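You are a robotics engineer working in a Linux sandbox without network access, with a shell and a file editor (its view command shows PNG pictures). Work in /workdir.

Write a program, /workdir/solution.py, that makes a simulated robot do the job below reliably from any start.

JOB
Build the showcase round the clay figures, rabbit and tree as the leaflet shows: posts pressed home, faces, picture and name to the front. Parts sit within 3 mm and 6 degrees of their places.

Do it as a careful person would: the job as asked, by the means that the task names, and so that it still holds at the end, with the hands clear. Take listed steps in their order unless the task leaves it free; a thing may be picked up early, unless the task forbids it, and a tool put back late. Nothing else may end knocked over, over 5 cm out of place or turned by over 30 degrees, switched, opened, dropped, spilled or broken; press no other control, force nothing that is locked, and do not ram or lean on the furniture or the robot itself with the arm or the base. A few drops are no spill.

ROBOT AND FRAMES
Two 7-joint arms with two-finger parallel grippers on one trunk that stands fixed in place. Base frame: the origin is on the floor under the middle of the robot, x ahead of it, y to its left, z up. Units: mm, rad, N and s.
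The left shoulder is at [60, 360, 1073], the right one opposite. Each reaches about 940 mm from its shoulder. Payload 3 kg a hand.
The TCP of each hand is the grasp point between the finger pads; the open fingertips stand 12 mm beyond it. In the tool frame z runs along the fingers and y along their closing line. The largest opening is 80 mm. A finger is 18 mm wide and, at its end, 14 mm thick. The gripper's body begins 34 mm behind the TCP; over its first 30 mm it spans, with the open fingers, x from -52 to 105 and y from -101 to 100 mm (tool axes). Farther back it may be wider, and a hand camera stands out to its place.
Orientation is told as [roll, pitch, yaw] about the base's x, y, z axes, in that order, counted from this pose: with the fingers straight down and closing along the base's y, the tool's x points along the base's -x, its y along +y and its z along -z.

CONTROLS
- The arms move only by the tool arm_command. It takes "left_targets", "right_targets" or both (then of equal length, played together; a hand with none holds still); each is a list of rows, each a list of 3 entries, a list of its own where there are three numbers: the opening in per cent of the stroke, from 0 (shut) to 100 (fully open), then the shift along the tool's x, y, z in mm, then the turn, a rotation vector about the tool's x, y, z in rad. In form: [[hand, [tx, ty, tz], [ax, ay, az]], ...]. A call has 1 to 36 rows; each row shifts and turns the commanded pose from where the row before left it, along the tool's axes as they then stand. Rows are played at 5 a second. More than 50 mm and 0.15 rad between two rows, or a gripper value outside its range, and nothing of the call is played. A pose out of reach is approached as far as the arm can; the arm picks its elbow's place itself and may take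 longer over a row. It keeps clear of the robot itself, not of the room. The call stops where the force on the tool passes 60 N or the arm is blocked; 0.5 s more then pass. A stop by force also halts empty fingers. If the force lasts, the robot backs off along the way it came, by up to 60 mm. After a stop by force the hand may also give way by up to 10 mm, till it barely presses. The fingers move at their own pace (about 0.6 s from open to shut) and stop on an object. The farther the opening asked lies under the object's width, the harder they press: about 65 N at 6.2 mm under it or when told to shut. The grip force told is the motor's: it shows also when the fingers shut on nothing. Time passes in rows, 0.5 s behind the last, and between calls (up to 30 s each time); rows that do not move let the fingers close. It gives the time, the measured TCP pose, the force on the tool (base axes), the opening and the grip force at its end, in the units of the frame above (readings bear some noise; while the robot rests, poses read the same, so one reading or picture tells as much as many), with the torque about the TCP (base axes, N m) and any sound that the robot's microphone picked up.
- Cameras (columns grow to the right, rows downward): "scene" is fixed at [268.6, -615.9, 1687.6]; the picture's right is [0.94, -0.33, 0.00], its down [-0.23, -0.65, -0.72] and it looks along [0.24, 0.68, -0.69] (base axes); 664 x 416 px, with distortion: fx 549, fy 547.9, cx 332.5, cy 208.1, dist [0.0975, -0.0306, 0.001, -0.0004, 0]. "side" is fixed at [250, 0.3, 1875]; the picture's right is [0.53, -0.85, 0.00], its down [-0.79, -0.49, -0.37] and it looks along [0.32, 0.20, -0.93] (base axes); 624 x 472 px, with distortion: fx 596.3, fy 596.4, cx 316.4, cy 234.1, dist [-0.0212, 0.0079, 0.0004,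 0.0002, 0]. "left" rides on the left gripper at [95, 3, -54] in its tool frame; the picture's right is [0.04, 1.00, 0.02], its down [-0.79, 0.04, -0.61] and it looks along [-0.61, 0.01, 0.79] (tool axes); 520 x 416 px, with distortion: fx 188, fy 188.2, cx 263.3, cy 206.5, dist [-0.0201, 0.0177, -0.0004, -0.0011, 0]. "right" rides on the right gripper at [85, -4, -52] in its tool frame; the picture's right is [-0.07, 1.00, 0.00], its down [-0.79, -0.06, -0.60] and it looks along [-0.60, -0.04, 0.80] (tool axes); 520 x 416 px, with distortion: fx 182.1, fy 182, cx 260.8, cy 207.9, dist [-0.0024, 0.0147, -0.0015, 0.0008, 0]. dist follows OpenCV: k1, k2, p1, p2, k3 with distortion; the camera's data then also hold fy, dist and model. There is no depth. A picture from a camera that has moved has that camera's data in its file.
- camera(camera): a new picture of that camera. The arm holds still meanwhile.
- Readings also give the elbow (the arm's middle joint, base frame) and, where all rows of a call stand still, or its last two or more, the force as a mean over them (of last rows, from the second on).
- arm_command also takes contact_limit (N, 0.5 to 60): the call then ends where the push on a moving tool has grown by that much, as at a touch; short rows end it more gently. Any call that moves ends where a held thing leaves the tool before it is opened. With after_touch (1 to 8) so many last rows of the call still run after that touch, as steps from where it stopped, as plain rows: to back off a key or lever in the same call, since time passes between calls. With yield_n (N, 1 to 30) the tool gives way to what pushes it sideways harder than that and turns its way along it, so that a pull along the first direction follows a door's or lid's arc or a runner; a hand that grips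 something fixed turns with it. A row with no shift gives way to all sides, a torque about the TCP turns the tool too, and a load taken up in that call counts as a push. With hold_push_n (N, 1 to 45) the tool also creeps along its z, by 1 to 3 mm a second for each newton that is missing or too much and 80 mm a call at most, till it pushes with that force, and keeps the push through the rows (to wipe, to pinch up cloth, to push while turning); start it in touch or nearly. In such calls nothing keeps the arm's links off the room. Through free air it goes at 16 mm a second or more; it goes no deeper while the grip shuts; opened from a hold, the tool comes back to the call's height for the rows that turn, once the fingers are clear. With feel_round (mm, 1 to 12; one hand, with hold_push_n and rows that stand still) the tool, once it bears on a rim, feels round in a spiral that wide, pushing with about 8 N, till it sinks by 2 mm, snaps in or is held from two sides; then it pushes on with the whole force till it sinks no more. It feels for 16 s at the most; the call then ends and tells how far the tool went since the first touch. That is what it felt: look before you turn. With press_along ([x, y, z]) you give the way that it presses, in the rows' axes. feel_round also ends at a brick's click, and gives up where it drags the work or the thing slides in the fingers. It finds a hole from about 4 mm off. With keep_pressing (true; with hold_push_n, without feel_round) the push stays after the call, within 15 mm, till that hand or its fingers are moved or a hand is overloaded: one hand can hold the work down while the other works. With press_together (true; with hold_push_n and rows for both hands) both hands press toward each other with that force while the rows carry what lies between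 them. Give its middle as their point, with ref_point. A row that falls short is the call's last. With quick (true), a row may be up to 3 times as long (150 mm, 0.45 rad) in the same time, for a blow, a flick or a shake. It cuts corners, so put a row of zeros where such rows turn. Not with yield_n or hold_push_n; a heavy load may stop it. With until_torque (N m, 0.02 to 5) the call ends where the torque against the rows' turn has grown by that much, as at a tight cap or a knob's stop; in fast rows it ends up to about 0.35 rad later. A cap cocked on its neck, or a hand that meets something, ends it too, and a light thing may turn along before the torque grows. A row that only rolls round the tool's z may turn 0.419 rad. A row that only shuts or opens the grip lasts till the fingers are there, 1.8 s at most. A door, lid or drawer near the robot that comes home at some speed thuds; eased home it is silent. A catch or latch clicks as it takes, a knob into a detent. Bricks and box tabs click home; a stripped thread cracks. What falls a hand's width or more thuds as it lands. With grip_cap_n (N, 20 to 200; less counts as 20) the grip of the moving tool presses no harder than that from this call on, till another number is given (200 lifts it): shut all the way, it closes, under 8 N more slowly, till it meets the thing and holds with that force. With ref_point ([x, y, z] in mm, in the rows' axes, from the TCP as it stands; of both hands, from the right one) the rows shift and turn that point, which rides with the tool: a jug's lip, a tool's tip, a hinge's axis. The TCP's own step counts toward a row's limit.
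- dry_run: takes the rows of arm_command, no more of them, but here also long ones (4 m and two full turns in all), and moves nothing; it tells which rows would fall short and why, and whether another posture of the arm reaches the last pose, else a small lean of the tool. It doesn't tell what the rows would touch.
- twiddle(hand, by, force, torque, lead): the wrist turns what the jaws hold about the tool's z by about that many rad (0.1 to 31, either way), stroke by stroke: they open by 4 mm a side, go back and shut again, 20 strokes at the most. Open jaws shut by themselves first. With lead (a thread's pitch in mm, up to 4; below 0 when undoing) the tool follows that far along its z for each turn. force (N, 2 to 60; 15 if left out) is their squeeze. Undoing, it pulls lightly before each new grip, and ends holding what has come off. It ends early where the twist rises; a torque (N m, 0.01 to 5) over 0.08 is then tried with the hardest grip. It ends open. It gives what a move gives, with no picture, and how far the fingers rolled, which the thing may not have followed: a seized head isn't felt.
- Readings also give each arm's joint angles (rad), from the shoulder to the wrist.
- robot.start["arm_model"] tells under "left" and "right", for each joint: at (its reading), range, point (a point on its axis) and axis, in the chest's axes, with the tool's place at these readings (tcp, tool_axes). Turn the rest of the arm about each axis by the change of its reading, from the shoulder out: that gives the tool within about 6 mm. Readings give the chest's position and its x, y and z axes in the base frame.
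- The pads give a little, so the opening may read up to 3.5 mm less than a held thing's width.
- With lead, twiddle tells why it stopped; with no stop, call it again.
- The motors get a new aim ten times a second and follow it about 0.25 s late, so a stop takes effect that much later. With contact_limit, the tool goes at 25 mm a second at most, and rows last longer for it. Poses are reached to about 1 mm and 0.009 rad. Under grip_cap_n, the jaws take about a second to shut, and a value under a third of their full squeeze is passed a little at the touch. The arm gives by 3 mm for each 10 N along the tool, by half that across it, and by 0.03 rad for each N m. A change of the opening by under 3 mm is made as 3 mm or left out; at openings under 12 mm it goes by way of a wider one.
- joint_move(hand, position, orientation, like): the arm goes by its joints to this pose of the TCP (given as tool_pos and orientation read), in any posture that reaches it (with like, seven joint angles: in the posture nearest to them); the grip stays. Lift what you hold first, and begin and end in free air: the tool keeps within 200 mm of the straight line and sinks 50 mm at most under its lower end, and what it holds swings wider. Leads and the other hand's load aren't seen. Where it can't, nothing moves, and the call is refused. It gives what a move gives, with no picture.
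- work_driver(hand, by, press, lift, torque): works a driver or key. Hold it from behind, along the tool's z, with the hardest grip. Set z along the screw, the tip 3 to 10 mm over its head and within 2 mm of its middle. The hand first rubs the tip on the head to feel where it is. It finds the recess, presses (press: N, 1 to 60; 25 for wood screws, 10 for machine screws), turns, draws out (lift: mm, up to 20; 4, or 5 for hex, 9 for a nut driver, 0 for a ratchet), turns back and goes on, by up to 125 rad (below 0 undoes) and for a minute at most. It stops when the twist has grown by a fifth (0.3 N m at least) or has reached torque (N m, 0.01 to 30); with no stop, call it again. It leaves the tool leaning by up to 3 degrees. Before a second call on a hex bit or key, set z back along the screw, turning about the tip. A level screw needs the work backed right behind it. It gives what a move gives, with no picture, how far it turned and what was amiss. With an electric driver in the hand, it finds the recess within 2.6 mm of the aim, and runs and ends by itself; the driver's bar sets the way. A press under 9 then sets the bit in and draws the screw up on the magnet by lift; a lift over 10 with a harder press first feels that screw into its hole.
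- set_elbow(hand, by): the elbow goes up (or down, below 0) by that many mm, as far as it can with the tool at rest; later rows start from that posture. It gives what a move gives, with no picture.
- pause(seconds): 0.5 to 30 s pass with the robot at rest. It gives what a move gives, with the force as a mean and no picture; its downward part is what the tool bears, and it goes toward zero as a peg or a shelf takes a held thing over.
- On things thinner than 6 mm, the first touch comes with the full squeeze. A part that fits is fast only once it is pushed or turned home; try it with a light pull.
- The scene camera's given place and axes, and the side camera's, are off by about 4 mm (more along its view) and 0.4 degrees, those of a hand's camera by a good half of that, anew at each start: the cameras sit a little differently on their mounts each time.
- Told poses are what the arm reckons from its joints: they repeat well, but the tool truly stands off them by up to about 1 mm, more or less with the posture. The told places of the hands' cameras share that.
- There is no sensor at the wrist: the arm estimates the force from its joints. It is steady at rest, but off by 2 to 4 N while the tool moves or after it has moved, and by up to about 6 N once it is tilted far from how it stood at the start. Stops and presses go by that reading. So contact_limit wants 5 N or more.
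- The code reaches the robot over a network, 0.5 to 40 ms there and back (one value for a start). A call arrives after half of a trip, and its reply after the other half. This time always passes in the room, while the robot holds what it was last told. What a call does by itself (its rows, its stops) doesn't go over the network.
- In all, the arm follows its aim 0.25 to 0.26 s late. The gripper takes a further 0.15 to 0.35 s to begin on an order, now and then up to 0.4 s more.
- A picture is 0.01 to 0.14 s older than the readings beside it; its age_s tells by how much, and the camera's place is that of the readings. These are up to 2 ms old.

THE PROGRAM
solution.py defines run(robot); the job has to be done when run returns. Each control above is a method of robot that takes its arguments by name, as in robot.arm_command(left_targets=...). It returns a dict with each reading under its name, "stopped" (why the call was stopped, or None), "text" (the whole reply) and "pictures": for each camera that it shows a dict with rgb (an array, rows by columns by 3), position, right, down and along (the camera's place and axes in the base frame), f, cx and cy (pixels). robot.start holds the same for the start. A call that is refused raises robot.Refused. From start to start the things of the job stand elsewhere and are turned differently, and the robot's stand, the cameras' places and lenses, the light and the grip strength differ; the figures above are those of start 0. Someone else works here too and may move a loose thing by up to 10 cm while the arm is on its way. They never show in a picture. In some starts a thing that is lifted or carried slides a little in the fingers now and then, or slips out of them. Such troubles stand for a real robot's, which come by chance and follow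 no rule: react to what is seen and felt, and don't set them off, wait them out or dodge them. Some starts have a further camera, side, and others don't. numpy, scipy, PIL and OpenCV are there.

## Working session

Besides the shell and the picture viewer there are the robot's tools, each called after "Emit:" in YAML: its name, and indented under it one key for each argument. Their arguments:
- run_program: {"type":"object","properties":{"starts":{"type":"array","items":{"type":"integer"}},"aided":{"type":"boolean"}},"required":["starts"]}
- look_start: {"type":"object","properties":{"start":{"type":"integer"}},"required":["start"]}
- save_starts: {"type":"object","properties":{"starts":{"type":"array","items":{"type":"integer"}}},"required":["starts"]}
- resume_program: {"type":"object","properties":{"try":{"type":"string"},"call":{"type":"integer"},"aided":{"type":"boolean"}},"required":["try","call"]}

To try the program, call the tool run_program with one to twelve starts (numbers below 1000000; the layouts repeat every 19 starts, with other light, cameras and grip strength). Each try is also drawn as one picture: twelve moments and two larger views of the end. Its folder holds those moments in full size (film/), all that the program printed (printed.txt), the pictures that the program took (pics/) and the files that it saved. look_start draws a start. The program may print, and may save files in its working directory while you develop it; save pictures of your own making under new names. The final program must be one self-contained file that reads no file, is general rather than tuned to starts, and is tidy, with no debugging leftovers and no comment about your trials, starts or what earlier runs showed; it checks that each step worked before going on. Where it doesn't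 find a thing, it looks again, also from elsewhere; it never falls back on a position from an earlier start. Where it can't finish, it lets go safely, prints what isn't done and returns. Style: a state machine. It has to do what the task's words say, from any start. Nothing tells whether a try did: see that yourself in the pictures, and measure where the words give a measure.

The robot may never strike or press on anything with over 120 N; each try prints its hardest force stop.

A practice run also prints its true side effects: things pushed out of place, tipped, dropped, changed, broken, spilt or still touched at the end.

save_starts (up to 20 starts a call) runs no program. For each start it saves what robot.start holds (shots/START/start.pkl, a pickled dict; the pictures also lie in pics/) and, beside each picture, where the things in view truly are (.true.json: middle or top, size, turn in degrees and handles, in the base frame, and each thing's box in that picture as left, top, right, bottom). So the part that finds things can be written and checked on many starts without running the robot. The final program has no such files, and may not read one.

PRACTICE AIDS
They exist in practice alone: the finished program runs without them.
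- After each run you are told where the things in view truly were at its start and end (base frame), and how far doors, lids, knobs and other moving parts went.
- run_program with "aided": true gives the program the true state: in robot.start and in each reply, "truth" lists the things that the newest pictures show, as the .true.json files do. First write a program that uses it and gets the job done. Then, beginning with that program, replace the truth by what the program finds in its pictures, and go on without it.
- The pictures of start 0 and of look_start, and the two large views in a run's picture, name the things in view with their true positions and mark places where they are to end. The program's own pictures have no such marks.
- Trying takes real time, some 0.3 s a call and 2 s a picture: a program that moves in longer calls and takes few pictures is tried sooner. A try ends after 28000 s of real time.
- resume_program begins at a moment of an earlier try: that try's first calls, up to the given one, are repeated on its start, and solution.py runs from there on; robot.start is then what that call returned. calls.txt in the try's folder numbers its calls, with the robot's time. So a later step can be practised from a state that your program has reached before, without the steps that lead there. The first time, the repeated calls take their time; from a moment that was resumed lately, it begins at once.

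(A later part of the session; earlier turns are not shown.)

```bash
cd /workdir && cat src/70_parts.py
```

```text
# ---------------------------------------------------------------- the things of the job

NO_SHIFT = np.zeros((1, 3))
PITCHES = np.arange(-7, 6) * 0.15
STEEP_PITCHES = np.r_[-1.1, math.pi / 2 + np.arange(-7, 7) * 0.115, -math.pi / 2 + np.arange(-7, 4) * 0.115]


def spaced(reach, step):
    count = int(reach / step)
    return np.arange(-count, count + 1) * step


def turns(count, full=2 * math.pi):
    return np.arange(count) * full / count


def level_shifts(reach, step):
    return np.array([(x, y, 0) for x in spaced(reach, step) for y in spaced(reach, step)])


def tilt_of(frame):
    return math.acos(np.clip(frame.axes[2, 2], -1, 1))


def stood_up(frame):
    return Frame(frame.origin, turn(-lean_toward(frame.axes[:, 2])) @ frame.axes, frame.scale)


class Thing:
    """How a thing looks and how it is handled. frame is where it was last seen, in the board's frame."""

    bulk = []  # upright prisms round it: half width, half depth, radius of the corners, top
    foot = 0.0  # how far it reaches under its origin
    nest = None  # the solid that it may stand in, and its origin's height there
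    grid, blur = 4.0, 2.5  # a search's step in mm and the width of its edges in pixels
    sure = 0.4  # the score from which it counts as seen
    spread = (3, 3, 2, 0.01, 0.01, 0.1)  # how far a fit may shift and turn it
    play = (2, 0.3, 2, 0.004, 0.05, 0.004)  # how far it may shift and turn in the fingers, in the tool's axes
    side = "right"  # the half of the board where it is looked for first
    sights = (0.3, -1.0)  # the left hand's yaws for a close look at it
    symmetry = 1  # in how many ways round it fits its place
    leeway = 5.0, 0.06  # how far it may seem shifted and turned from its place
    entry, give = 7.0, 3.0  # how deep it goes into its place, and how much of that may seem to be missing
    squeeze, push = FIRM, 7.0  # the forces with which it is held and set in
    sway = 0.0  # the lean in the fingers that need not be made good
    snaps, hides = False, True  # whether it clicks home, and whether it hides what is behind or under it
    recline = 0.0, 0.0  # its middle's height and its slope when it lies
    most_raised, most_rolled = 8.0, 0.3  # how far over its middle, and how aslant, it can be gripped when it lies
    loose = True  # whether it stands where someone may shift it
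    standoff = 0.0  # how far the hand draws back from its place to pass the lid's rim
    guided = False  # whether it is surely in its place once it has gone all the way in

    def __init__(self, name, place=(0, 0, 0), yaw=0.0):
        self.name, self.home = name, LEVEL.child(place, yaw)
        self.frame, self.built, self.clicked = None, False, False
        self.fallen, self.toppled = False, False  # whether it may have fallen since it was last set down, or ever

    def lose(self):
        self.fallen = self.toppled = True

    @property
    def height(self):
        return self.bulk[-1][3]

    @property
    def lying(self):
        return tilt_of(self.frame) > 0.8

    @property
    def pitches(self):
        """A thing that lies is taken at such a slant that the hand can stand it up."""
        return STEEP_PITCHES if self.lying else PITCHES

    def hull(self):
        return np.vstack([box_points((-w - r, -d - r, -self.foot), (w + r, d + r, top), 20) for w, d, r, top in self.bulk])

    def middle(self, frame):
        return frame.to_base((0, 0, (self.height - self.foot) / 2))

    def solids(self, frame):
        if tilt_of(frame) > 0.3:
            hull = frame.to_base(self.hull()).astype(np.float32)
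            middle, (width, depth), angle = cv2.minAreaRect(hull[:, :2].copy())
            return [(*middle, math.radians(angle), width / 2, depth / 2, 0, hull[:, 2].max())]
        tops = [frame.to_base((0, 0, top)) for *_, top in self.bulk]
        return [(*top[:2], frame.yaw, *shape[:3], top[2]) for top, shape in zip(tops, self.bulk)]

    def edges(self, eye):
        """Its edge models as it looks from the eye, in its own axes, by the mix of colours in which they show."""
        raise NotImplementedError

    def grasps(self, scale):
        raise NotImplementedError

    def fits_hand(self, grasp, scale):
        return gap_to(held_by(grasp, scale).to_local(BODY_POINTS * (1, 0, 1)), self.solids(LEVEL)) > 5

    def low_grasps(self, ground, scale):
        """Its grasps when it lies: from above and clear of the ground; if need be with less play, or from one side."""
        for grasp in self.grasps(scale):
            tool = self.frame.carry(held_by(grasp, scale).inverse())
            if tool.axes[2, 2] > -0.6 or abs(tool.axes[2, 1]) > self.most_rolled:
                continue
            tight, wide = grasp.width + 5, min(grasp.width + 35, STROKE)
            aside = (wide - tight) / 2 / scale * tool.axes[:, 1] * (1, 1, 0)
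            upward = (UP - tool.axes[2, 1] * tool.axes[:, 1]) @ self.frame.axes / (1 - tool.axes[2, 1] ** 2)
            for opening, side, cost in ((grasp.opening, 0, 0.0), (tight, 0, 3.0), (wide, 1, 6.0), (wide, -1, 6.0)):
                tips = tool.to_base(np.vstack([finger_points(opening), finger_points(tight)])) + side * aside
                rise = np.clip(np.max(top_under(tips, ground, 2) + 1.0 - tips[:, 2]), 0, self.most_raised)
                yield grasp._replace(point=grasp.point + rise * upward, opening=opening, drag=side * aside,
                                     cost=grasp.cost + cost + rise / 5)

    def stances(self):
        """The ways in which it may stand on a spot."""
        return [LEVEL.child((0, 0, self.foot))]

    def falls(self):
        """The ways in which it may lie on a spot after a fall."""
        return []

    def laid(self, heading, roll=0.0):
        """Its frame when it lies with its middle over the origin; at roll 0 it is on its back."""
        height, slope = self.recline
        axes = turn_z(heading) @ turn([slope - math.pi / 2, 0, 0]) @ turn_z(roll)
        return Frame(height * UP - axes @ self.middle(LEVEL), axes)

    def twins(self, frame):
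        """The frames in which it looks much the same."""
        return []

    def sources(self):
        return [(0.0, self.frame if self.fallen and tilt_of(self.frame) > 0.06 else stood_up(self.frame))]

    def goals(self, plinth):
        return [(0.0, plinth.carry(self.home).child((0, 0, 0), yaw)) for yaw in turns(self.symmetry)]

    def stands(self):
        """The ways in which it may be stood up on a spot, to be taken anew."""
        return []

    def beds(self):
        """The ways in which it may be laid down on a spot, the same side up as it lies now."""
        return [self.laid(heading, math.atan2(*-self.frame.axes[2, :2])) for heading in turns(8)]

    def moved_to(self, frame):
        other = copy.copy(self)
        other.frame = frame
        return other

    def at_home(self, plinth, lenience):
        off = plinth.carry(self.home).sees(self.frame)
        turned = max(abs(wrap(off.yaw, 2 * math.pi / self.symmetry)), tilt_of(off))
        return np.linalg.norm(off.origin) < self.leeway[0] and turned < self.leeway[1] + lenience

    def views(self, frame, shots):
        return {shot.filtered(mix): rows for shot in shots for mix, rows in self.edges(frame.to_local(shot.place)).items()}

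    def edge_score(self, frame, shots, shifts=NO_SHIFT, coarse=False):
        votes, count = np.sum([edge_votes(shot, frame.edges(rows), shifts, self.blur if coarse else 1.3)
                               for shot, rows in self.views(frame, shots).items()], 0)
        return votes / (count + 12)

    def score(self, frame, shots, shifts=NO_SHIFT, coarse=False):
        """How well the shots show it at each shift from the frame."""
        return self.edge_score(frame, shots, shifts, coarse)

    def judged(self, frame, shots):
        """How surely the shots show it at the frame, and that frame."""
        return self.edge_score(frame, shots)[0], frame

    def best_of(self, frames, shots, shifts, coarse=False, judge=None):
        scores = np.array([(judge or self.score)(frame, shots, shifts, coarse) for frame in frames])
        which, where = np.unravel_index(np.argmax(scores), scores.shape)
        return scores[which, where], frames[which].shifted(shifts[where])

    def fit(self, frame, shots, spread, about=None, reaches=(4, 3, 2)):
        """The frame that lays its edges on those in the shots."""
        about, change = about or frame.child((0, 0, self.height / 2)), np.zeros(6)
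        for reach in reaches:
            views = self.views(frame.nudged(about, change), shots)
            change = fit_edges(list(views), lambda x, shot: frame.nudged(about, x).edges(views[shot]),
                               change, spread, (reach,), prior=np.zeros(6)).x
        return frame.nudged(about, change)

    def measure(self, frame, shots):
        """Its exact frame from a rough one, both in the base frame, with the score."""
        turned = [frame.child((0, 0, 0), yaw) for yaw in (-0.06, 0, 0.06)]
        return self.judged(self.fit(self.best_of(turned, shots, level_shifts(6, 1.5))[1], shots, self.spread), shots)

    def measure_fallen(self, frame, shots):
        """The same where it may lie at any height and slant."""
        ways = np.vstack([np.zeros(6), np.eye(6)[3:], -np.eye(6)[3:]])
        for step, angle in ((4.0, 0.2), (2.5, 0.12), (1.6, 0.08), (1.0, 0.04)):
            about = Frame(self.middle(frame), frame.axes)
            frames = [frame.nudged(about, angle * way) for way in ways] + self.twins(frame)
            shifts = np.array(list(itertools.product(spaced(3.1 * step, step), repeat=3)))
            frame = self.best_of(frames, shots, shifts, coarse=step > 2)[1]
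        fits = [self.fit(start, shots, (3, 3, 3, 0.06, 0.06, 0.06)) for start in [frame] + self.twins(frame)[:1]]
        return self.judged(self.best_of(fits, shots, NO_SHIFT)[1], shots)

    def oriented(self, frame, shots):
        """The frame, turned the way round that the shots show."""
        return frame

    def measure_held(self, held, shot):
        """Its frame in the tool's axes; it is taken to have slid only where that fits the picture clearly better."""
        frame = shot.tool.carry(held)
        swung = [frame.nudged(shot.tool, np.array([0, 0, 0, 0, swing, 0])) for swing in spaced(0.2, 0.025)]
        slid = self.best_of(swung, [shot], np.outer(np.arange(-4, 32), -UP), judge=self.edge_score)[1]
        fits = [self.fit(start, [shot], self.play, shot.tool, (5, 3, 2)) for start in (frame, slid)]
        scores = [self.edge_score(fit, [shot])[0] for fit in fits]
        return max(scores), shot.tool.sees(fits[int(scores[1] > scores[0] + 0.06)])

    def matches(self, board, shots, tiles, fallen):
        """The scores and frames of the best matches on the tiles, each of which is an array of spots on the board."""
        stances, measure = (self.falls(), self.measure_fallen) if fallen else (self.stances(), self.measure)
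        peaks = [self.best_of([board.child(spots[0]).carry(stance) for stance in stances], shots,
                              board.to_base(spots) - board.to_base(spots[0]), coarse=True) for spots in tiles if stances]
        peaks.sort(key=lambda peak: -peak[0])
        return [measure(frame, shots) for score, frame in peaks[:5 if fallen else 8] if score > 0.7 * peaks[0][0]]


class Figure(Thing):
    side, entry, squeeze, push, sway, recline = "left", 5.0, GENTLE, 6.0, 0.15, (14.0, -0.1)
    spread, play = (3, 3, 0.3, 0.002, 0.002, 0.15), (1.5, 1, 1, 0.05, 0.08, 0.04)
    sights, leeway = (0.5, -0.3, -1.3, -2.5), (2.8, 0.06)
    holds = []  # where it is gripped, with its width there; all but the first only serve when it lies

    def __init__(self, name):
        super().__init__(name, (*SEATS[name], PLINTH_TOP - self.entry))

    def edges(self, eye):
        return {PLAIN: figure_outline(self.name, eye)}

    def score(self, frame, shots, shifts=NO_SHIFT, coarse=False):
        odds, shown = np.sum([figure_odds(self.name, frame, shot, shifts, 4.0 if coarse else 1.2) for shot in shots], 0)
        return odds / (shown + (600 if coarse else 200))

    def judged(self, frame, shots):
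        """Both its outline and its colours have to fit."""
        return min(self.edge_score(frame, shots)[0], 0.7 * self.score(frame, shots)[0]), frame

    def measure(self, frame, shots):
        frame = self.best_of([frame], shots, level_shifts(10, 2), coarse=True)[1]
        turned = [frame.child((0, 0, 0), yaw) for yaw in turns(24 // self.symmetry)]
        return self.judged(self.fit(self.best_of(turned, shots, level_shifts(4, 1))[1], shots, self.spread), shots)

    def falls(self):
        return [self.laid(heading, roll) for heading in turns(12) for roll in turns(2 if self.symmetry == 1 else 1)]

    def twins(self, frame):
        return [frame.child((0, 0, 0), yaw) for yaw in turns(12 // self.symmetry)[1:]]

    def grasps(self, scale):
        return [Grasp(point, yaw, pitch, width * scale, width * scale + 10, rank)
                for rank, (point, width) in enumerate(self.holds if self.lying else self.holds[:1])
                for yaw in turns(48) for pitch in self.pitches]

    def stands(self):
        return [LEVEL.child((0, 0, 0), yaw) for yaw in turns(12)]

    def goals(self, plinth):
        """Where there is no room to seat it facing the front, it is seated as nearly so as can be, and taken anew."""
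        seat = plinth.carry(self.home)
        return super().goals(plinth) + [(6 + abs(wrap(yaw)), seat.child((0, 0, 0), yaw)) for yaw in turns(12)[1:]]


class Doll(Figure):
    bulk = [(0, 0, 16, 45), (0, 0, 14, 66), (0, 0, 10, 72), (0, 0, 6, 80)]
    holds = [((0, 0.5, 61), 26.5), ((0, 0, 27), 28.0), ((0, 0, 5), 30.0)]


class Rabbit(Figure):
    bulk = [(0, 0, 15, 8), (0, 0, 12, 36), (0, 0, 8, 50)]
    holds = [((0, 0, 5), 30.0)]

    def grasps(self, scale):
        """It sits steadiest when taken by the sides of its body; by its head or from front to back it may turn."""
        return [Grasp((0, y, tips_over(floor, pitch, scale)) - 4 * math.sin(pitch) * turn_z(yaw)[:, 1], yaw, pitch,
                      width * scale, width * scale + 10, cost + 2.5 * abs(math.sin(yaw)))
                for y, floor, width, cost in ((0.3, 7.5, 20.0, 0.0), (-3.6, 22.0, 15.5, 4.0))
                for yaw in turns(48) for pitch in self.pitches] + (super().grasps(scale) if self.lying else [])


class Tree(Figure):
    bulk = [(0, 0, 20, 36), (0, 0, 17, 52), (0, 0, 12, 70), (0, 0, 9, 78), (0, 0, 5, 85)]
    holds = [((0, 0, 60), 30.5), ((0, 0, 31), 39.0), ((0, 0, 5), 30.0)]
    symmetry, sights, leeway = 24, Thing.sights, (2.8, 0.14)


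class Post(Thing):
    """Its origin is at its shoulder, over the tenon."""

    bulk = [(8, 8, 0, 100), (0, 0, 3, 108)]
    foot, nest, entry, symmetry, push, snaps = 10.0, (POST_RACK, 14), 10.0, 4, 15.0, True
    grid, blur, sure, leeway, loose = 1.5, 1.3, 0.5, (9.0, 0.3), False
    most_raised, most_rolled, recline = 13.0, 0.72, (8.0, 0.0)

    @staticmethod
    def edges(eye):
        rows = []
        for yaw in turns(4):
            side = LEVEL.child((0, 0, 0), yaw)
            x, y, z = side.to_local(eye)
            face = [np.zeros((0, 9))]
            for s in (-1, 1):
                if y < -8 or z > 100:
                    face.append(line((2 * s, -8, 100), (8 * s, -8, 100), 2, trim=0.35))
                if -y - 8 > 0.4 * abs(x):
                    face += [line((2 * s, -8, 0), (2 * s, -8, 100), 12, (-s, 0, 0), 0.04),
                             line((2 * s, -8, 0), (8 * s, -8, 0), 2, trim=0.4)]
                if y < -8 and s * x < 8:
                    face.append(line((8 * s, -8, 0), (8 * s, -8, 100), 12, trim=0.04))
            rows.append(side.edges(np.vstack(face)))
        return {PLAIN: np.vstack(rows)}

    def stances(self):
        return [LEVEL.child((0, 0, self.foot), yaw) for yaw in spaced(0.5 * self.fallen, 0.5)]

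    def falls(self):
        """It may lie flat or lean on something."""
        leant = [LEVEL.child((0, 0, 8), heading).child((0, 0, 0), 0, (lean, 0))
                 for lean, count in ((0.25, 8), (0.55, 12), (0.9, 16), (1.25, 20)) for heading in turns(count)]
        return ([self.laid(heading) for heading in turns(30, math.pi)]
                + [frame.shifted(-self.middle(frame) * (1, 1, 0)) for frame in leant])

    def twins(self, frame):
        return [frame.child((0, 0, 100), 0, (math.pi, 0))]

    def oriented(self, frame, shots):
        """Where it lies, the brass pin tells its top."""
        def yellow(way):
            pin = way.to_base([(x, y, z) for x in (-1, 1) for y in (-1, 1) for z in (103, 105, 107)])
            return sum(np.sum(np.sort(-tint(shot.sample(shot.project(pin)))[:, 1])[-6:]) for shot in shots)

        return max([frame, *self.twins(frame)], key=yellow) if tilt_of(frame) > 0.3 else frame

    def beds(self):
        roll = math.atan2(*-self.frame.axes[2, :2])
        return [self.laid(heading, roll - wrap(roll, math.pi / 2)) for heading in turns(8)]

    def grasps(self, scale):
        heights = [(78, 0.0), (90, 0.6), (55, 1.0)] + [(32, 1.5), (12, 2.5)] * self.lying
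        return [Grasp((0, 0, z), yaw, pitch, 16 * scale, 16 * scale + 11, cost)
                for z, cost in heights for yaw in turns(4) for pitch in self.pitches]


class Slab(Thing):
    """A flat part that stands on its edge, with its length along x and its front, if it has one, toward -y."""

    sights = (0.4, -0.3, -1.2)

    def outline(self, eye):
        length, thickness, _, height = self.bulk[0]
        rows = box_outline((2 * length, 2 * thickness, height), eye, height / 14)
        return rows[(rows[:, 2] > 0.1) | (np.abs(rows[:, 0]) > length - 9)]

    def faces(self, frame, shots, reach, heights):
        """For each shot that shows a face well: 1 for the front or -1 for the back, and its tints at the heights."""
        x, z = np.meshgrid(np.linspace(-reach, reach, 40), heights)
        for shot in shots:
            way = unit(frame.to_local(shot.place) - (0, 0, z.mean()))[1]
            pixels = shot.project(frame.to_base(np.stack([x, np.full(x.shape, np.sign(way) * self.bulk[0][1]), z], -1)))
            if abs(way) > 0.25 and shot.shows(pixels).all():
                yield -np.sign(way), tint(shot.sample(pixels)) - tint(shot.tone)

    def frontness(self, frame, shots):
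        """Above zero where the shots say that the frame has it the right way round."""
        return 0.0

    def oriented(self, frame, shots):
        return frame.child((0, 0, 0), math.pi * (self.frontness(frame, shots) < 0))


class Pane(Slab):
    nest, side, entry, symmetry, sure = (PANE_RACK, 3), "left", 100.0, 2, 0.3
    spread, give = (3, 3, 1, 0.06, 0.003, 0.05), 16.0
    hides, guided, loose = False, True, False

    def __init__(self, name, length, place, yaw=0.0):
        super().__init__(name, (*place, PLINTH_TOP), yaw)
        self.bulk = [(length / 2, 1.5, 0, 98)]

    def edges(self, eye):
        return {GLASS: self.outline(eye)}

    def stances(self):
        return [LEVEL.child((0, 0, 0), 0, (lean, 0)) for lean in (-0.07, 0, 0.07)]

    def blueness(self, frame, shots):
        sky = [np.median(face[..., 1] - face[..., 0]) for _, face in self.faces(frame, shots, 40, (42, 50))]
        return min(sky, default=0.0)

    def measure(self, frame, shots):
        """It scores nothing where a pane of the other length fits better, or where it is painted and should not be."""
        score, frame = super().measure(frame, shots)
        other = Pane("other pane", 230 - 2 * self.bulk[0][0], (0, 0))
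        rival = other.best_of([frame], shots, np.outer(spaced(25, 25), frame.axes[:, 0]) * frame.scale)[0]
        return score * (score > rival and (self.blueness(frame, shots) > 0.3) == self.hides), frame

    def measure_held(self, held, shot):
        """The hand's camera sees it only edge on."""
        return 0.0, held

    def sources(self):
        """It has some play in the rack; fingers that lean farther than that right it as it comes out."""
        def leant(lean):
            play = np.clip(lean, -0.07, 0.07)
            top = stood_up(self.frame).child((0, 0, 0), 0, (play, 0)).child((0, 0, 90), 0, (lean - play, 0))
            return top.child((0, 0, -90))

        return [(5 * abs(lean), leant(lean)) for lean in spaced(0.43, 0.07)]

    def goals(self, plinth):
        """Where the posts are in the fingers' way, it is left to slide the last bit."""
        return [(short / 2, goal.shifted(short * UP)) for _, goal in super().goals(plinth) for short in (0, 6, 12)]

    def grasps(self, scale):
        return [Grasp((x, 0, 90), yaw, pitch, 3.0, 20.0, abs(x) / 25) for x in spaced(self.bulk[0][0] - 20, 12.5)
                for yaw in (-math.pi / 2, math.pi / 2) for pitch in PITCHES]


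class Backdrop(Pane):
    hides, symmetry = True, 1

    def frontness(self, frame, shots):
        """The front has a yellow sun in its blue; the back is plain."""
        return sum(side * (np.ptp(face[..., 1].mean(0)) - 0.35) for side, face in self.faces(frame, shots, 55, (74, 77, 80)))


class Lid(Thing):
    bulk = [(85, 60, 0, 6), (0, 0, 11, 25)]
    entry, symmetry, grid, blur, hides = 8.0, 2, 6.0, 4.0, False
    play = (2, 0.5, 1, 0.01, 0.03, 0.05)
    nest = ((*PAD[:5], 30, 0), PAD[6])

    def solids(self, frame):
        """Once it is on the case, there is room under its rim."""
        (x, y, yaw, width, depth, *rest), knob = super().solids(frame)
        return [(x, y, yaw, width, depth - 8 * self.built, *rest), knob]

    def edges(self, eye):
        knob = ring(0, 0, 24.5, 10.8, 30, 1)
        knob[knob[:, :2] @ eye[:2] > 10.8 ** 2, 2] = 14.5
        holes = [ring(x, y - 10, 6, 2.85, 6) for x, y in HOLES]
        return {PLAIN: np.vstack([oblong(0, 0, 6, 170, 120, (12, 9)), *holes]), BRASS: knob}

    def stances(self):
        return [LEVEL.child((0, 0, 0), yaw) for yaw in turns(30, math.pi)]

    falls = stances

    def grasps(self, scale):
        return [Grasp((0, 0, 22), yaw, pitch, 21 * scale, 40.0, 2 * abs(math.sin(yaw)))
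                for yaw in turns(24) for pitch in spaced(0.3, 0.15)]


class Plate(Slab):
    bulk = [(30, 2, 0, 26)]
    nest, grid, blur, leeway, recline = (HOLDER, 3), 3.0, 2.0, (7.5, 0.15), (2.0, 0.0)
    sights, standoff, most_raised, inverted = (0.0, -1.2, -2.9), 18.0, 16.5, False

    def edges(self, eye):
        return {BRASS: self.outline(eye)}

    def views(self, frame, shots):
        """Where it lies flat, its upper face also stands out brightly."""
        face = LEVEL.child((0, 2 * np.sign(frame.axes[2, 1]), 13), 0, (math.pi / 2, 0))
        rim = face.edges(oblong(0, 0, 0, 60, 26, (30, 14), -1))
        return super().views(frame, shots) | {shot: rim for shot in shots if abs(frame.axes[2, 1]) > 0.8}

    def stances(self):
        return [LEVEL.child((0, 0, 0), yaw) for yaw in turns(18, math.pi)]

    def falls(self):
        return [self.laid(heading) for heading in turns(18, math.pi)]

    def frontness(self, frame, shots):
        """The name makes a band in the upper part of the front darker than the rest."""
        weights = np.array([0.5, -0.25, -0.25, -0.25, -0.25, 0.5])
        faces = self.faces(frame, shots, 22, (9.5, 14, 15, 16, 17, 22.5))
        return sum(side * (max(weights @ face[..., 2].mean(1), 0) - 0.04) for side, face in faces)

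    def oriented(self, frame, shots):
        """Where it stands on its head, that is noted, and the frame is still an upright one."""
        ends = [frame, frame.child((0, 0, self.height), 0, (0, math.pi))][:1 + self.toppled]
        frame = max((end.child((0, 0, 0), yaw) for end in ends for yaw in turns(2)), key=lambda way: self.frontness(way, shots))
        self.inverted = tilt_of(frame) > 2.5
        return frame.child((0, 0, self.height), 0, (0, math.pi)) if self.inverted else frame

    def grasps(self, scale):
        """It is taken by its ends; where it lies, it may also be taken by its long edges."""
        ways = [(self.entry + 0.5, pitch) for pitch in (*PITCHES[PITCHES < 0.5], 0.75, 0.8)]
        if self.lying:
            ways = [(0.5, pitch) for pitch in STEEP_PITCHES]
        return ([Grasp((0, y, tips_over(floor, pitch, scale)), yaw, pitch, 60 * scale, 60 * scale + 14, abs(y) / 4)
                 for y in (0, -3) for yaw in turns(2) for floor, pitch in ways]
                + [Grasp((x, 0, 13), yaw, pitch, 26 * scale, 26 * scale + 12, abs(x) / 8, roll)
                   for x in spaced(20, 10) for roll in (-math.pi / 2, math.pi / 2) for yaw in turns(2)
                   for pitch in (1.0, 1.3, 1.57, 1.85) if self.lying])

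    def goals(self, plinth):
        """The hand can only set it in from the front, so it may have to be turned and stood on the pad first.

        From its head it is leant back on the pad, so that it comes to lie there with the name up."""
        stands = [(15 + abs(yaw), LEVEL.child((PAD[0] + 5, PAD[1] - 15, PAD[6]), yaw)) for yaw in spaced(3.1, 0.25)]
        if self.inverted:
            return [(abs(abs(stand.yaw) - 2), stand.child((0, 0, 1), 0, (-0.45, 0))) for _, stand in stands]
        return super().goals(plinth) + stands


class Plinth(Thing):
    bulk = [(90, 75, 0, PLINTH_TOP)]
    spread, grid, blur, sure = (3, 3, 0.5, 0.002, 0.002, 0.03), 2.0, 1.5, 0.38

    def __init__(self, parts):
        super().__init__("plinth")
        self.parts, self.frame = parts, LEVEL

    def edges(self, eye):
        """Its holes, as far as they are still open and in sight, and the posts that stand in it."""
        built = [part for part in self.parts if part.built]
        solids = [TABLE] + [solid for part in built for solid in part.solids(part.home)]
        posts = [part.home.edges(part.edges(part.home.to_local(eye))[PLAIN]) for part in built if isinstance(part, Post)]
        rows = np.vstack([PLINTH_EDGES[top_under(PLINTH_EDGES, solids, 2.5) < 0], *posts])
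        opaque = [solid for part in built if part.hides for solid in part.solids(part.home)]
        return {PLAIN: rows[in_sight(rows[:, :3], eye, [TABLE] + opaque)]}

    def measure(self, frame, shots):
        """It is taken to have slid far only where that fits the pictures clearly better."""
        near, far = self.fit(frame, shots, self.spread), super().measure(frame, shots)
        score = self.score(near, shots)[0]
        return far if far[0] > max(score + 0.1, 0.5) else (score, near)

    def stances(self):
        return [LEVEL.child((0, 0, 0), self.frame.yaw + yaw) for yaw in spaced(0.4, 0.04)]


def leaflet():
    """The parts, step by step."""
    return [[Rabbit("rabbit"), Tree("tree")],
            [Doll("pink figure"), Doll("purple figure")],
            [Post("post", (*hole, PLINTH_TOP)) for hole in HOLES],
            [Backdrop("backdrop", 140, (0, 60))],
            [Pane("narrow pane", 90, (x, 10), math.pi / 2) for x in (75, -75)],
            [Pane("wide pane", 140, (0, -40))],
            [Lid("lid", (0, 10, PLINTH_TOP + 100))],
            [Plate("name plate", (*SLOT, PLINTH_TOP - Plate.entry))]]
```

```bash
cd /workdir && export OMP_NUM_THREADS=1 && (timeout 550 python dev/mock.py 0 4 6 > /tmp/m1.txt 2>&1 &) ; timeout 550 python dev/mock.py 12 11 16 2>&1 | tail -20; sleep 5; tail -20 /tmp/m1.txt
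```

```text
12 cpu28 calls 346 pics 134 [backdr r x12 z90 y90 p0.75 l0.00 r2.2 s24] [wide p l x-12 z90 y-90 p0.30 l0.42 r13.2 s18] [name p r x0 z25 y0 p0.75 l0.00 r4.3 s253] The showcase is built.;  narrow/release/pink f:2
11 cpu32 calls 363 pics 141 [rabbit l x0 z24 y38 p0.30 l0.00 r3.8 s46] [pink f r x0 z61 y240 p0.60 l0.00 r7.5 s23] [backdr l x-50 z90 y90 p-0.75 l0.28 r1.9 s17] [wide p l x0 z90 y-90 p0.00 l0.42 r10.9 s24] [name p r x0 z25 y0 p0.75 l0.00 r4.3 s204] The showcase is built.;  backdr/insert/post:-5 backdr/release/post:-5
16 cpu23 calls 341 pics 134 The showcase is built.;  
0 cpu23 calls 338 pics 134 The showcase is built.;  
4 cpu24 calls 340 pics 134 [rabbit l x0 z22 y210 p0.00 l0.00 r4.2 s119] [pink f l x0 z61 y188 p0.00 l0.00 r10.3 s19] The showcase is built.;  
6 cpu23 calls 343 pics 134 [rabbit r x-3 z23 y105 p-0.90 l0.00 r4.0 s13] The showcase is built.;  
```

```bash
cd /workdir && cat dev/trace.py dev/log.py && grep -c "drop" solution.py
```

```text
# tracing of the job's states and measurements, with the truth beside them when aided
KEY = {'pink figure': 'pink clay', 'purple figure': 'purple clay', 'rabbit': 'clay rabbit', 'tree': 'clay tree', 'narrow pane': 'narrow clear', 'wide pane': 'wide clear'}
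JOB = [None]
def _f(f): return '(%.1f %.1f %.1f) y%.1f t%.1f' % (*f.origin, np.degrees(f.yaw), np.degrees(tilt_of(f)))
def _true(thing, base):
    A = JOB[0].bench.arm
    for name, kw, r in LOG[::-1]:
        if name == 'camera':
            T = [t for t in r.get('truth') or [] if KEY.get(thing.name, thing.name) in t['name']]
            if not T: return ''
            t = min(T, key=lambda t: np.linalg.norm(np.array(t['centre'][:2]) - thing.middle(base)[:2]))
            c = A.board.to_local([*t['centre'][:2], t['foot_top_z'][0]])
            if t['tilt'] > 20: return ' | LIES t%d err %s' % (t['tilt'], np.round(thing.middle(base) - t['centre'], 1))
            return ' | true (%.1f %.1f %.1f) y%.0f t%d' % (*c, np.degrees(wrap(np.radians(t['yaw']) - A.board.yaw)), t['tilt'])
    return ''
TRACE = open('trace.txt', 'w')
def _p(*a): print('#%d' % len(LOG), *a, file=TRACE, flush=True)
_print = print
def print(*a, **k):
    _print(*a, **k)
    if 'file' not in k: _print('#%d' % len(LOG), '!!', *a, file=TRACE, flush=True)
def _wrap_state(name):
    old = getattr(Job, name)
    def state(self):
        JOB[0] = self; A = self.bench.arm
        NOTES.setdefault('states', []).append(dict(call=len(LOG), state=name, part=self.part and self.bench.parts.index(self.part), arm=A.side, held=_fr(self.bench.held), plinth=_fr(self.bench.plinth.frame),
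            frames=[_fr(p.frame) for p in self.bench.parts], built=[p.built for p in self.bench.parts], stock=list(self.bench.stock), grasp=self.plan and tuple(self.plan.grasp), goal=_fr(self.goal)))
        _p(name.upper(), self.part.name if self.part and name == 'inspect' else '', 't=%.0f' % A.reply['time'] if name == 'inspect' else '')
        out = old(self); A = self.bench.arm
        if name == 'survey':
            for a in self.bench.arms.values(): _p('  ', a.side, a.board.origin, '%.2f %.4f' % (np.degrees(a.board.yaw), a.board.scale), a.fix * [1, 1, 1, 1e3, 1e3, 1e3], 'leaflet', _f(a.leaflet))
        if name == 'choose' and out == self.approach:
            a, g, s, t = self.plan; H = held_by(g, a.board.scale); S = self.bench.solids(self.part); P = [a.holding(H, f) for f in (s, t)]
            _p('   plan', a.side, g.point, 'yaw %.0f pitch %.2f' % (np.degrees(g.yaw), g.pitch), 'goal', _f(t), 'room', np.array([clearance(a, p, g.opening, S) for p in P]), 'slack', np.array([a.slack(p) for p in P]).round(), 'twist', np.array([p[3] - a.easy_yaw(p) for p in P]))
        if name in ('grip', 'lift', 'carry'): _p('   opening %.1f of %.1f force %.0f' % (A.opening, self.plan.grasp.width, A.reply[A.side + '_grip_force']))
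        return out
    setattr(Job, name, state)
for _n, _v in list(vars(Job).items()):
    if callable(_v) and _v.__code__.co_argcount == 1 and _n not in ('run', 'in_hand', 'look_at_load', 'let_go', 'goal_frame', 'push_home'): _wrap_state(_n)
_DEPTH = [0]
def _wrap_measure(cls, which):
    old = getattr(cls, which)
    def measure(self, frame, shots):
        _DEPTH[0] += 1
        try: score, out = old(self, frame, shots)
        finally: _DEPTH[0] -= 1
        names = [f.name for f in traceback.extract_stack()[:-1]]
        if not _DEPTH[0] and 'search' not in names:
            B = JOB[0].bench.arm.board
            extra = ' front %.2f' % self.frontness(out, shots) if isinstance(self, (Backdrop, Plate)) else ''
            if isinstance(self, Pane): extra += ' blue %.2f' % self.blueness(out, shots)
            _p('  ', which.split('_')[-1], self.name, len(shots), 's%.2f' % score, _f(B.sees(out)), 'd%.1f' % np.linalg.norm(out.origin - frame.origin) + extra + _true(self, out))
        return score, out
    setattr(cls, which, measure)
def _wrap_held(cls):
    old = cls.measure_held
    def measure_held(self, held, *a):
        score, out = old(self, held, *a); A = JOB[0].bench.arm; d = out.carry(held.inverse()); F = frame_of(A.pose).carry(out)
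        _p('   held', self.name, 's%.2f' % score, 'shift', d.origin, 'turn', np.degrees(cv2.Rodrigues(d.axes)[0].ravel()), _f(A.board.sees(F)) + _true(self, F))
        return score, out
    cls.measure_held = measure_held
def _all(c): return [c] + [x for s in c.__subclasses__() for x in _all(s)]
for _c in _all(Thing):
    for _w in ('measure', 'measure_fallen'):
        if _w in vars(_c): _wrap_measure(_c, _w)
    if 'measure_held' in vars(_c): _wrap_held(_c)
_search = Bench.search
def _logged_search(self, thing, *a):
    t0 = time.process_time(); s, f = _search(self, thing, *a)
    _p('   search', thing.name, 's%.2f' % s, f and _f(self.arm.board.sees(f)), 'cpu %.0f' % (time.process_time() - t0) + (_true(thing, f) if f else ''))
    return s, f
_take = Arm.take
def _logged_take(self, reply):
    self.reply = reply; self.force = np.array(reply[self.side + '_contact_force']); _take(self, reply)
Arm.take = _logged_take
_can = Arm.can_follow
def _logged_can(self, poses):
    ok = _can(self, poses)
    if not ok: _p('   dry', self.side, self.joints, LOG[-1][2]['text'][:150])
    return ok
Arm.can_follow = _logged_can
_unwind = Arm.unwind
def _logged_unwind(self):
    q = self.joints; _unwind(self); _p('   unwind', self.side, q, self.joints)
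Arm.unwind = _logged_unwind
Bench.search = _logged_search
_play = Arm.play
def _logged_play(self, path, **options):
    out = _play(self, path, **options); J = JOB[0]
    if out or self.reply.get('heard') or ('contact_limit' in options and J.bench.load and path[-1][2] < path[0][2]):
        h = 'h%.2f' % (self.pose[2] - self.holding(J.bench.held, J.goal_frame())[2]) if J.bench.load else ''
        _p('     play', options.get('contact_limit'), h, self.board.to_local(self.pose[:3]) if self.board else '', 'F', self.force, 'g', self.opening, self.reply.get('heard') or '', (out or '')[:17 if 'as much as was asked' in (out or '') else 200])
    return out
Arm.play = _logged_play


import pickle, traceback, sys, time
np.set_printoptions(precision=2, suppress=True, linewidth=200)
LOG, SHOTS, NOTES = [], [], {}
class Logged:
    def __init__(s, robot):
        s._r = robot; s.start = robot.start; s.Refused = robot.Refused
    def __getattr__(s, name):
        def call(**kw):
            r = getattr(s._r, name)(**kw); d = dict(r); d['pictures'] = {c: {k: v for k, v in p.items() if k != 'rgb'} for c, p in (r.get('pictures') or {}).items()}; LOG.append((name, kw, d)); return r
        return call
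def _fr(f): return None if f is None else (f.origin.copy(), f.axes.copy(), f.scale)
_look = Arm.look
def _logged_look(self, tag=None):
    shot = _look(self)
    names = [f.name for f in traceback.extract_stack()[:-1]]
    SHOTS.append(dict(call=len(LOG) - 1, side=self.side, tag=tag or '/'.join(names[-4:]), fix=self.fix.copy(), tool=_fr(shot.tool), opening=shot.opening,
                      free=np.packbits(shot.free), board=_fr(getattr(self, 'board', None)), plinth=_fr(getattr(self, 'plinth', None)), pose=self.pose.copy()))
    return shot
Arm.look = _logged_look
_run = run
def run(robot):
    t0 = time.process_time()
    try:
        _run(Logged(robot))
    except Exception:
        traceback.print_exc(file=sys.stdout)
    finally:
        print('cpu %.0f calls %d shots %d' % (time.process_time() - t0, len(LOG), len(SHOTS)))
        pickle.dump(dict(start=dict(robot.start), log=LOG, shots=SHOTS, notes=NOTES), open('log.pkl', 'wb'))
4
```

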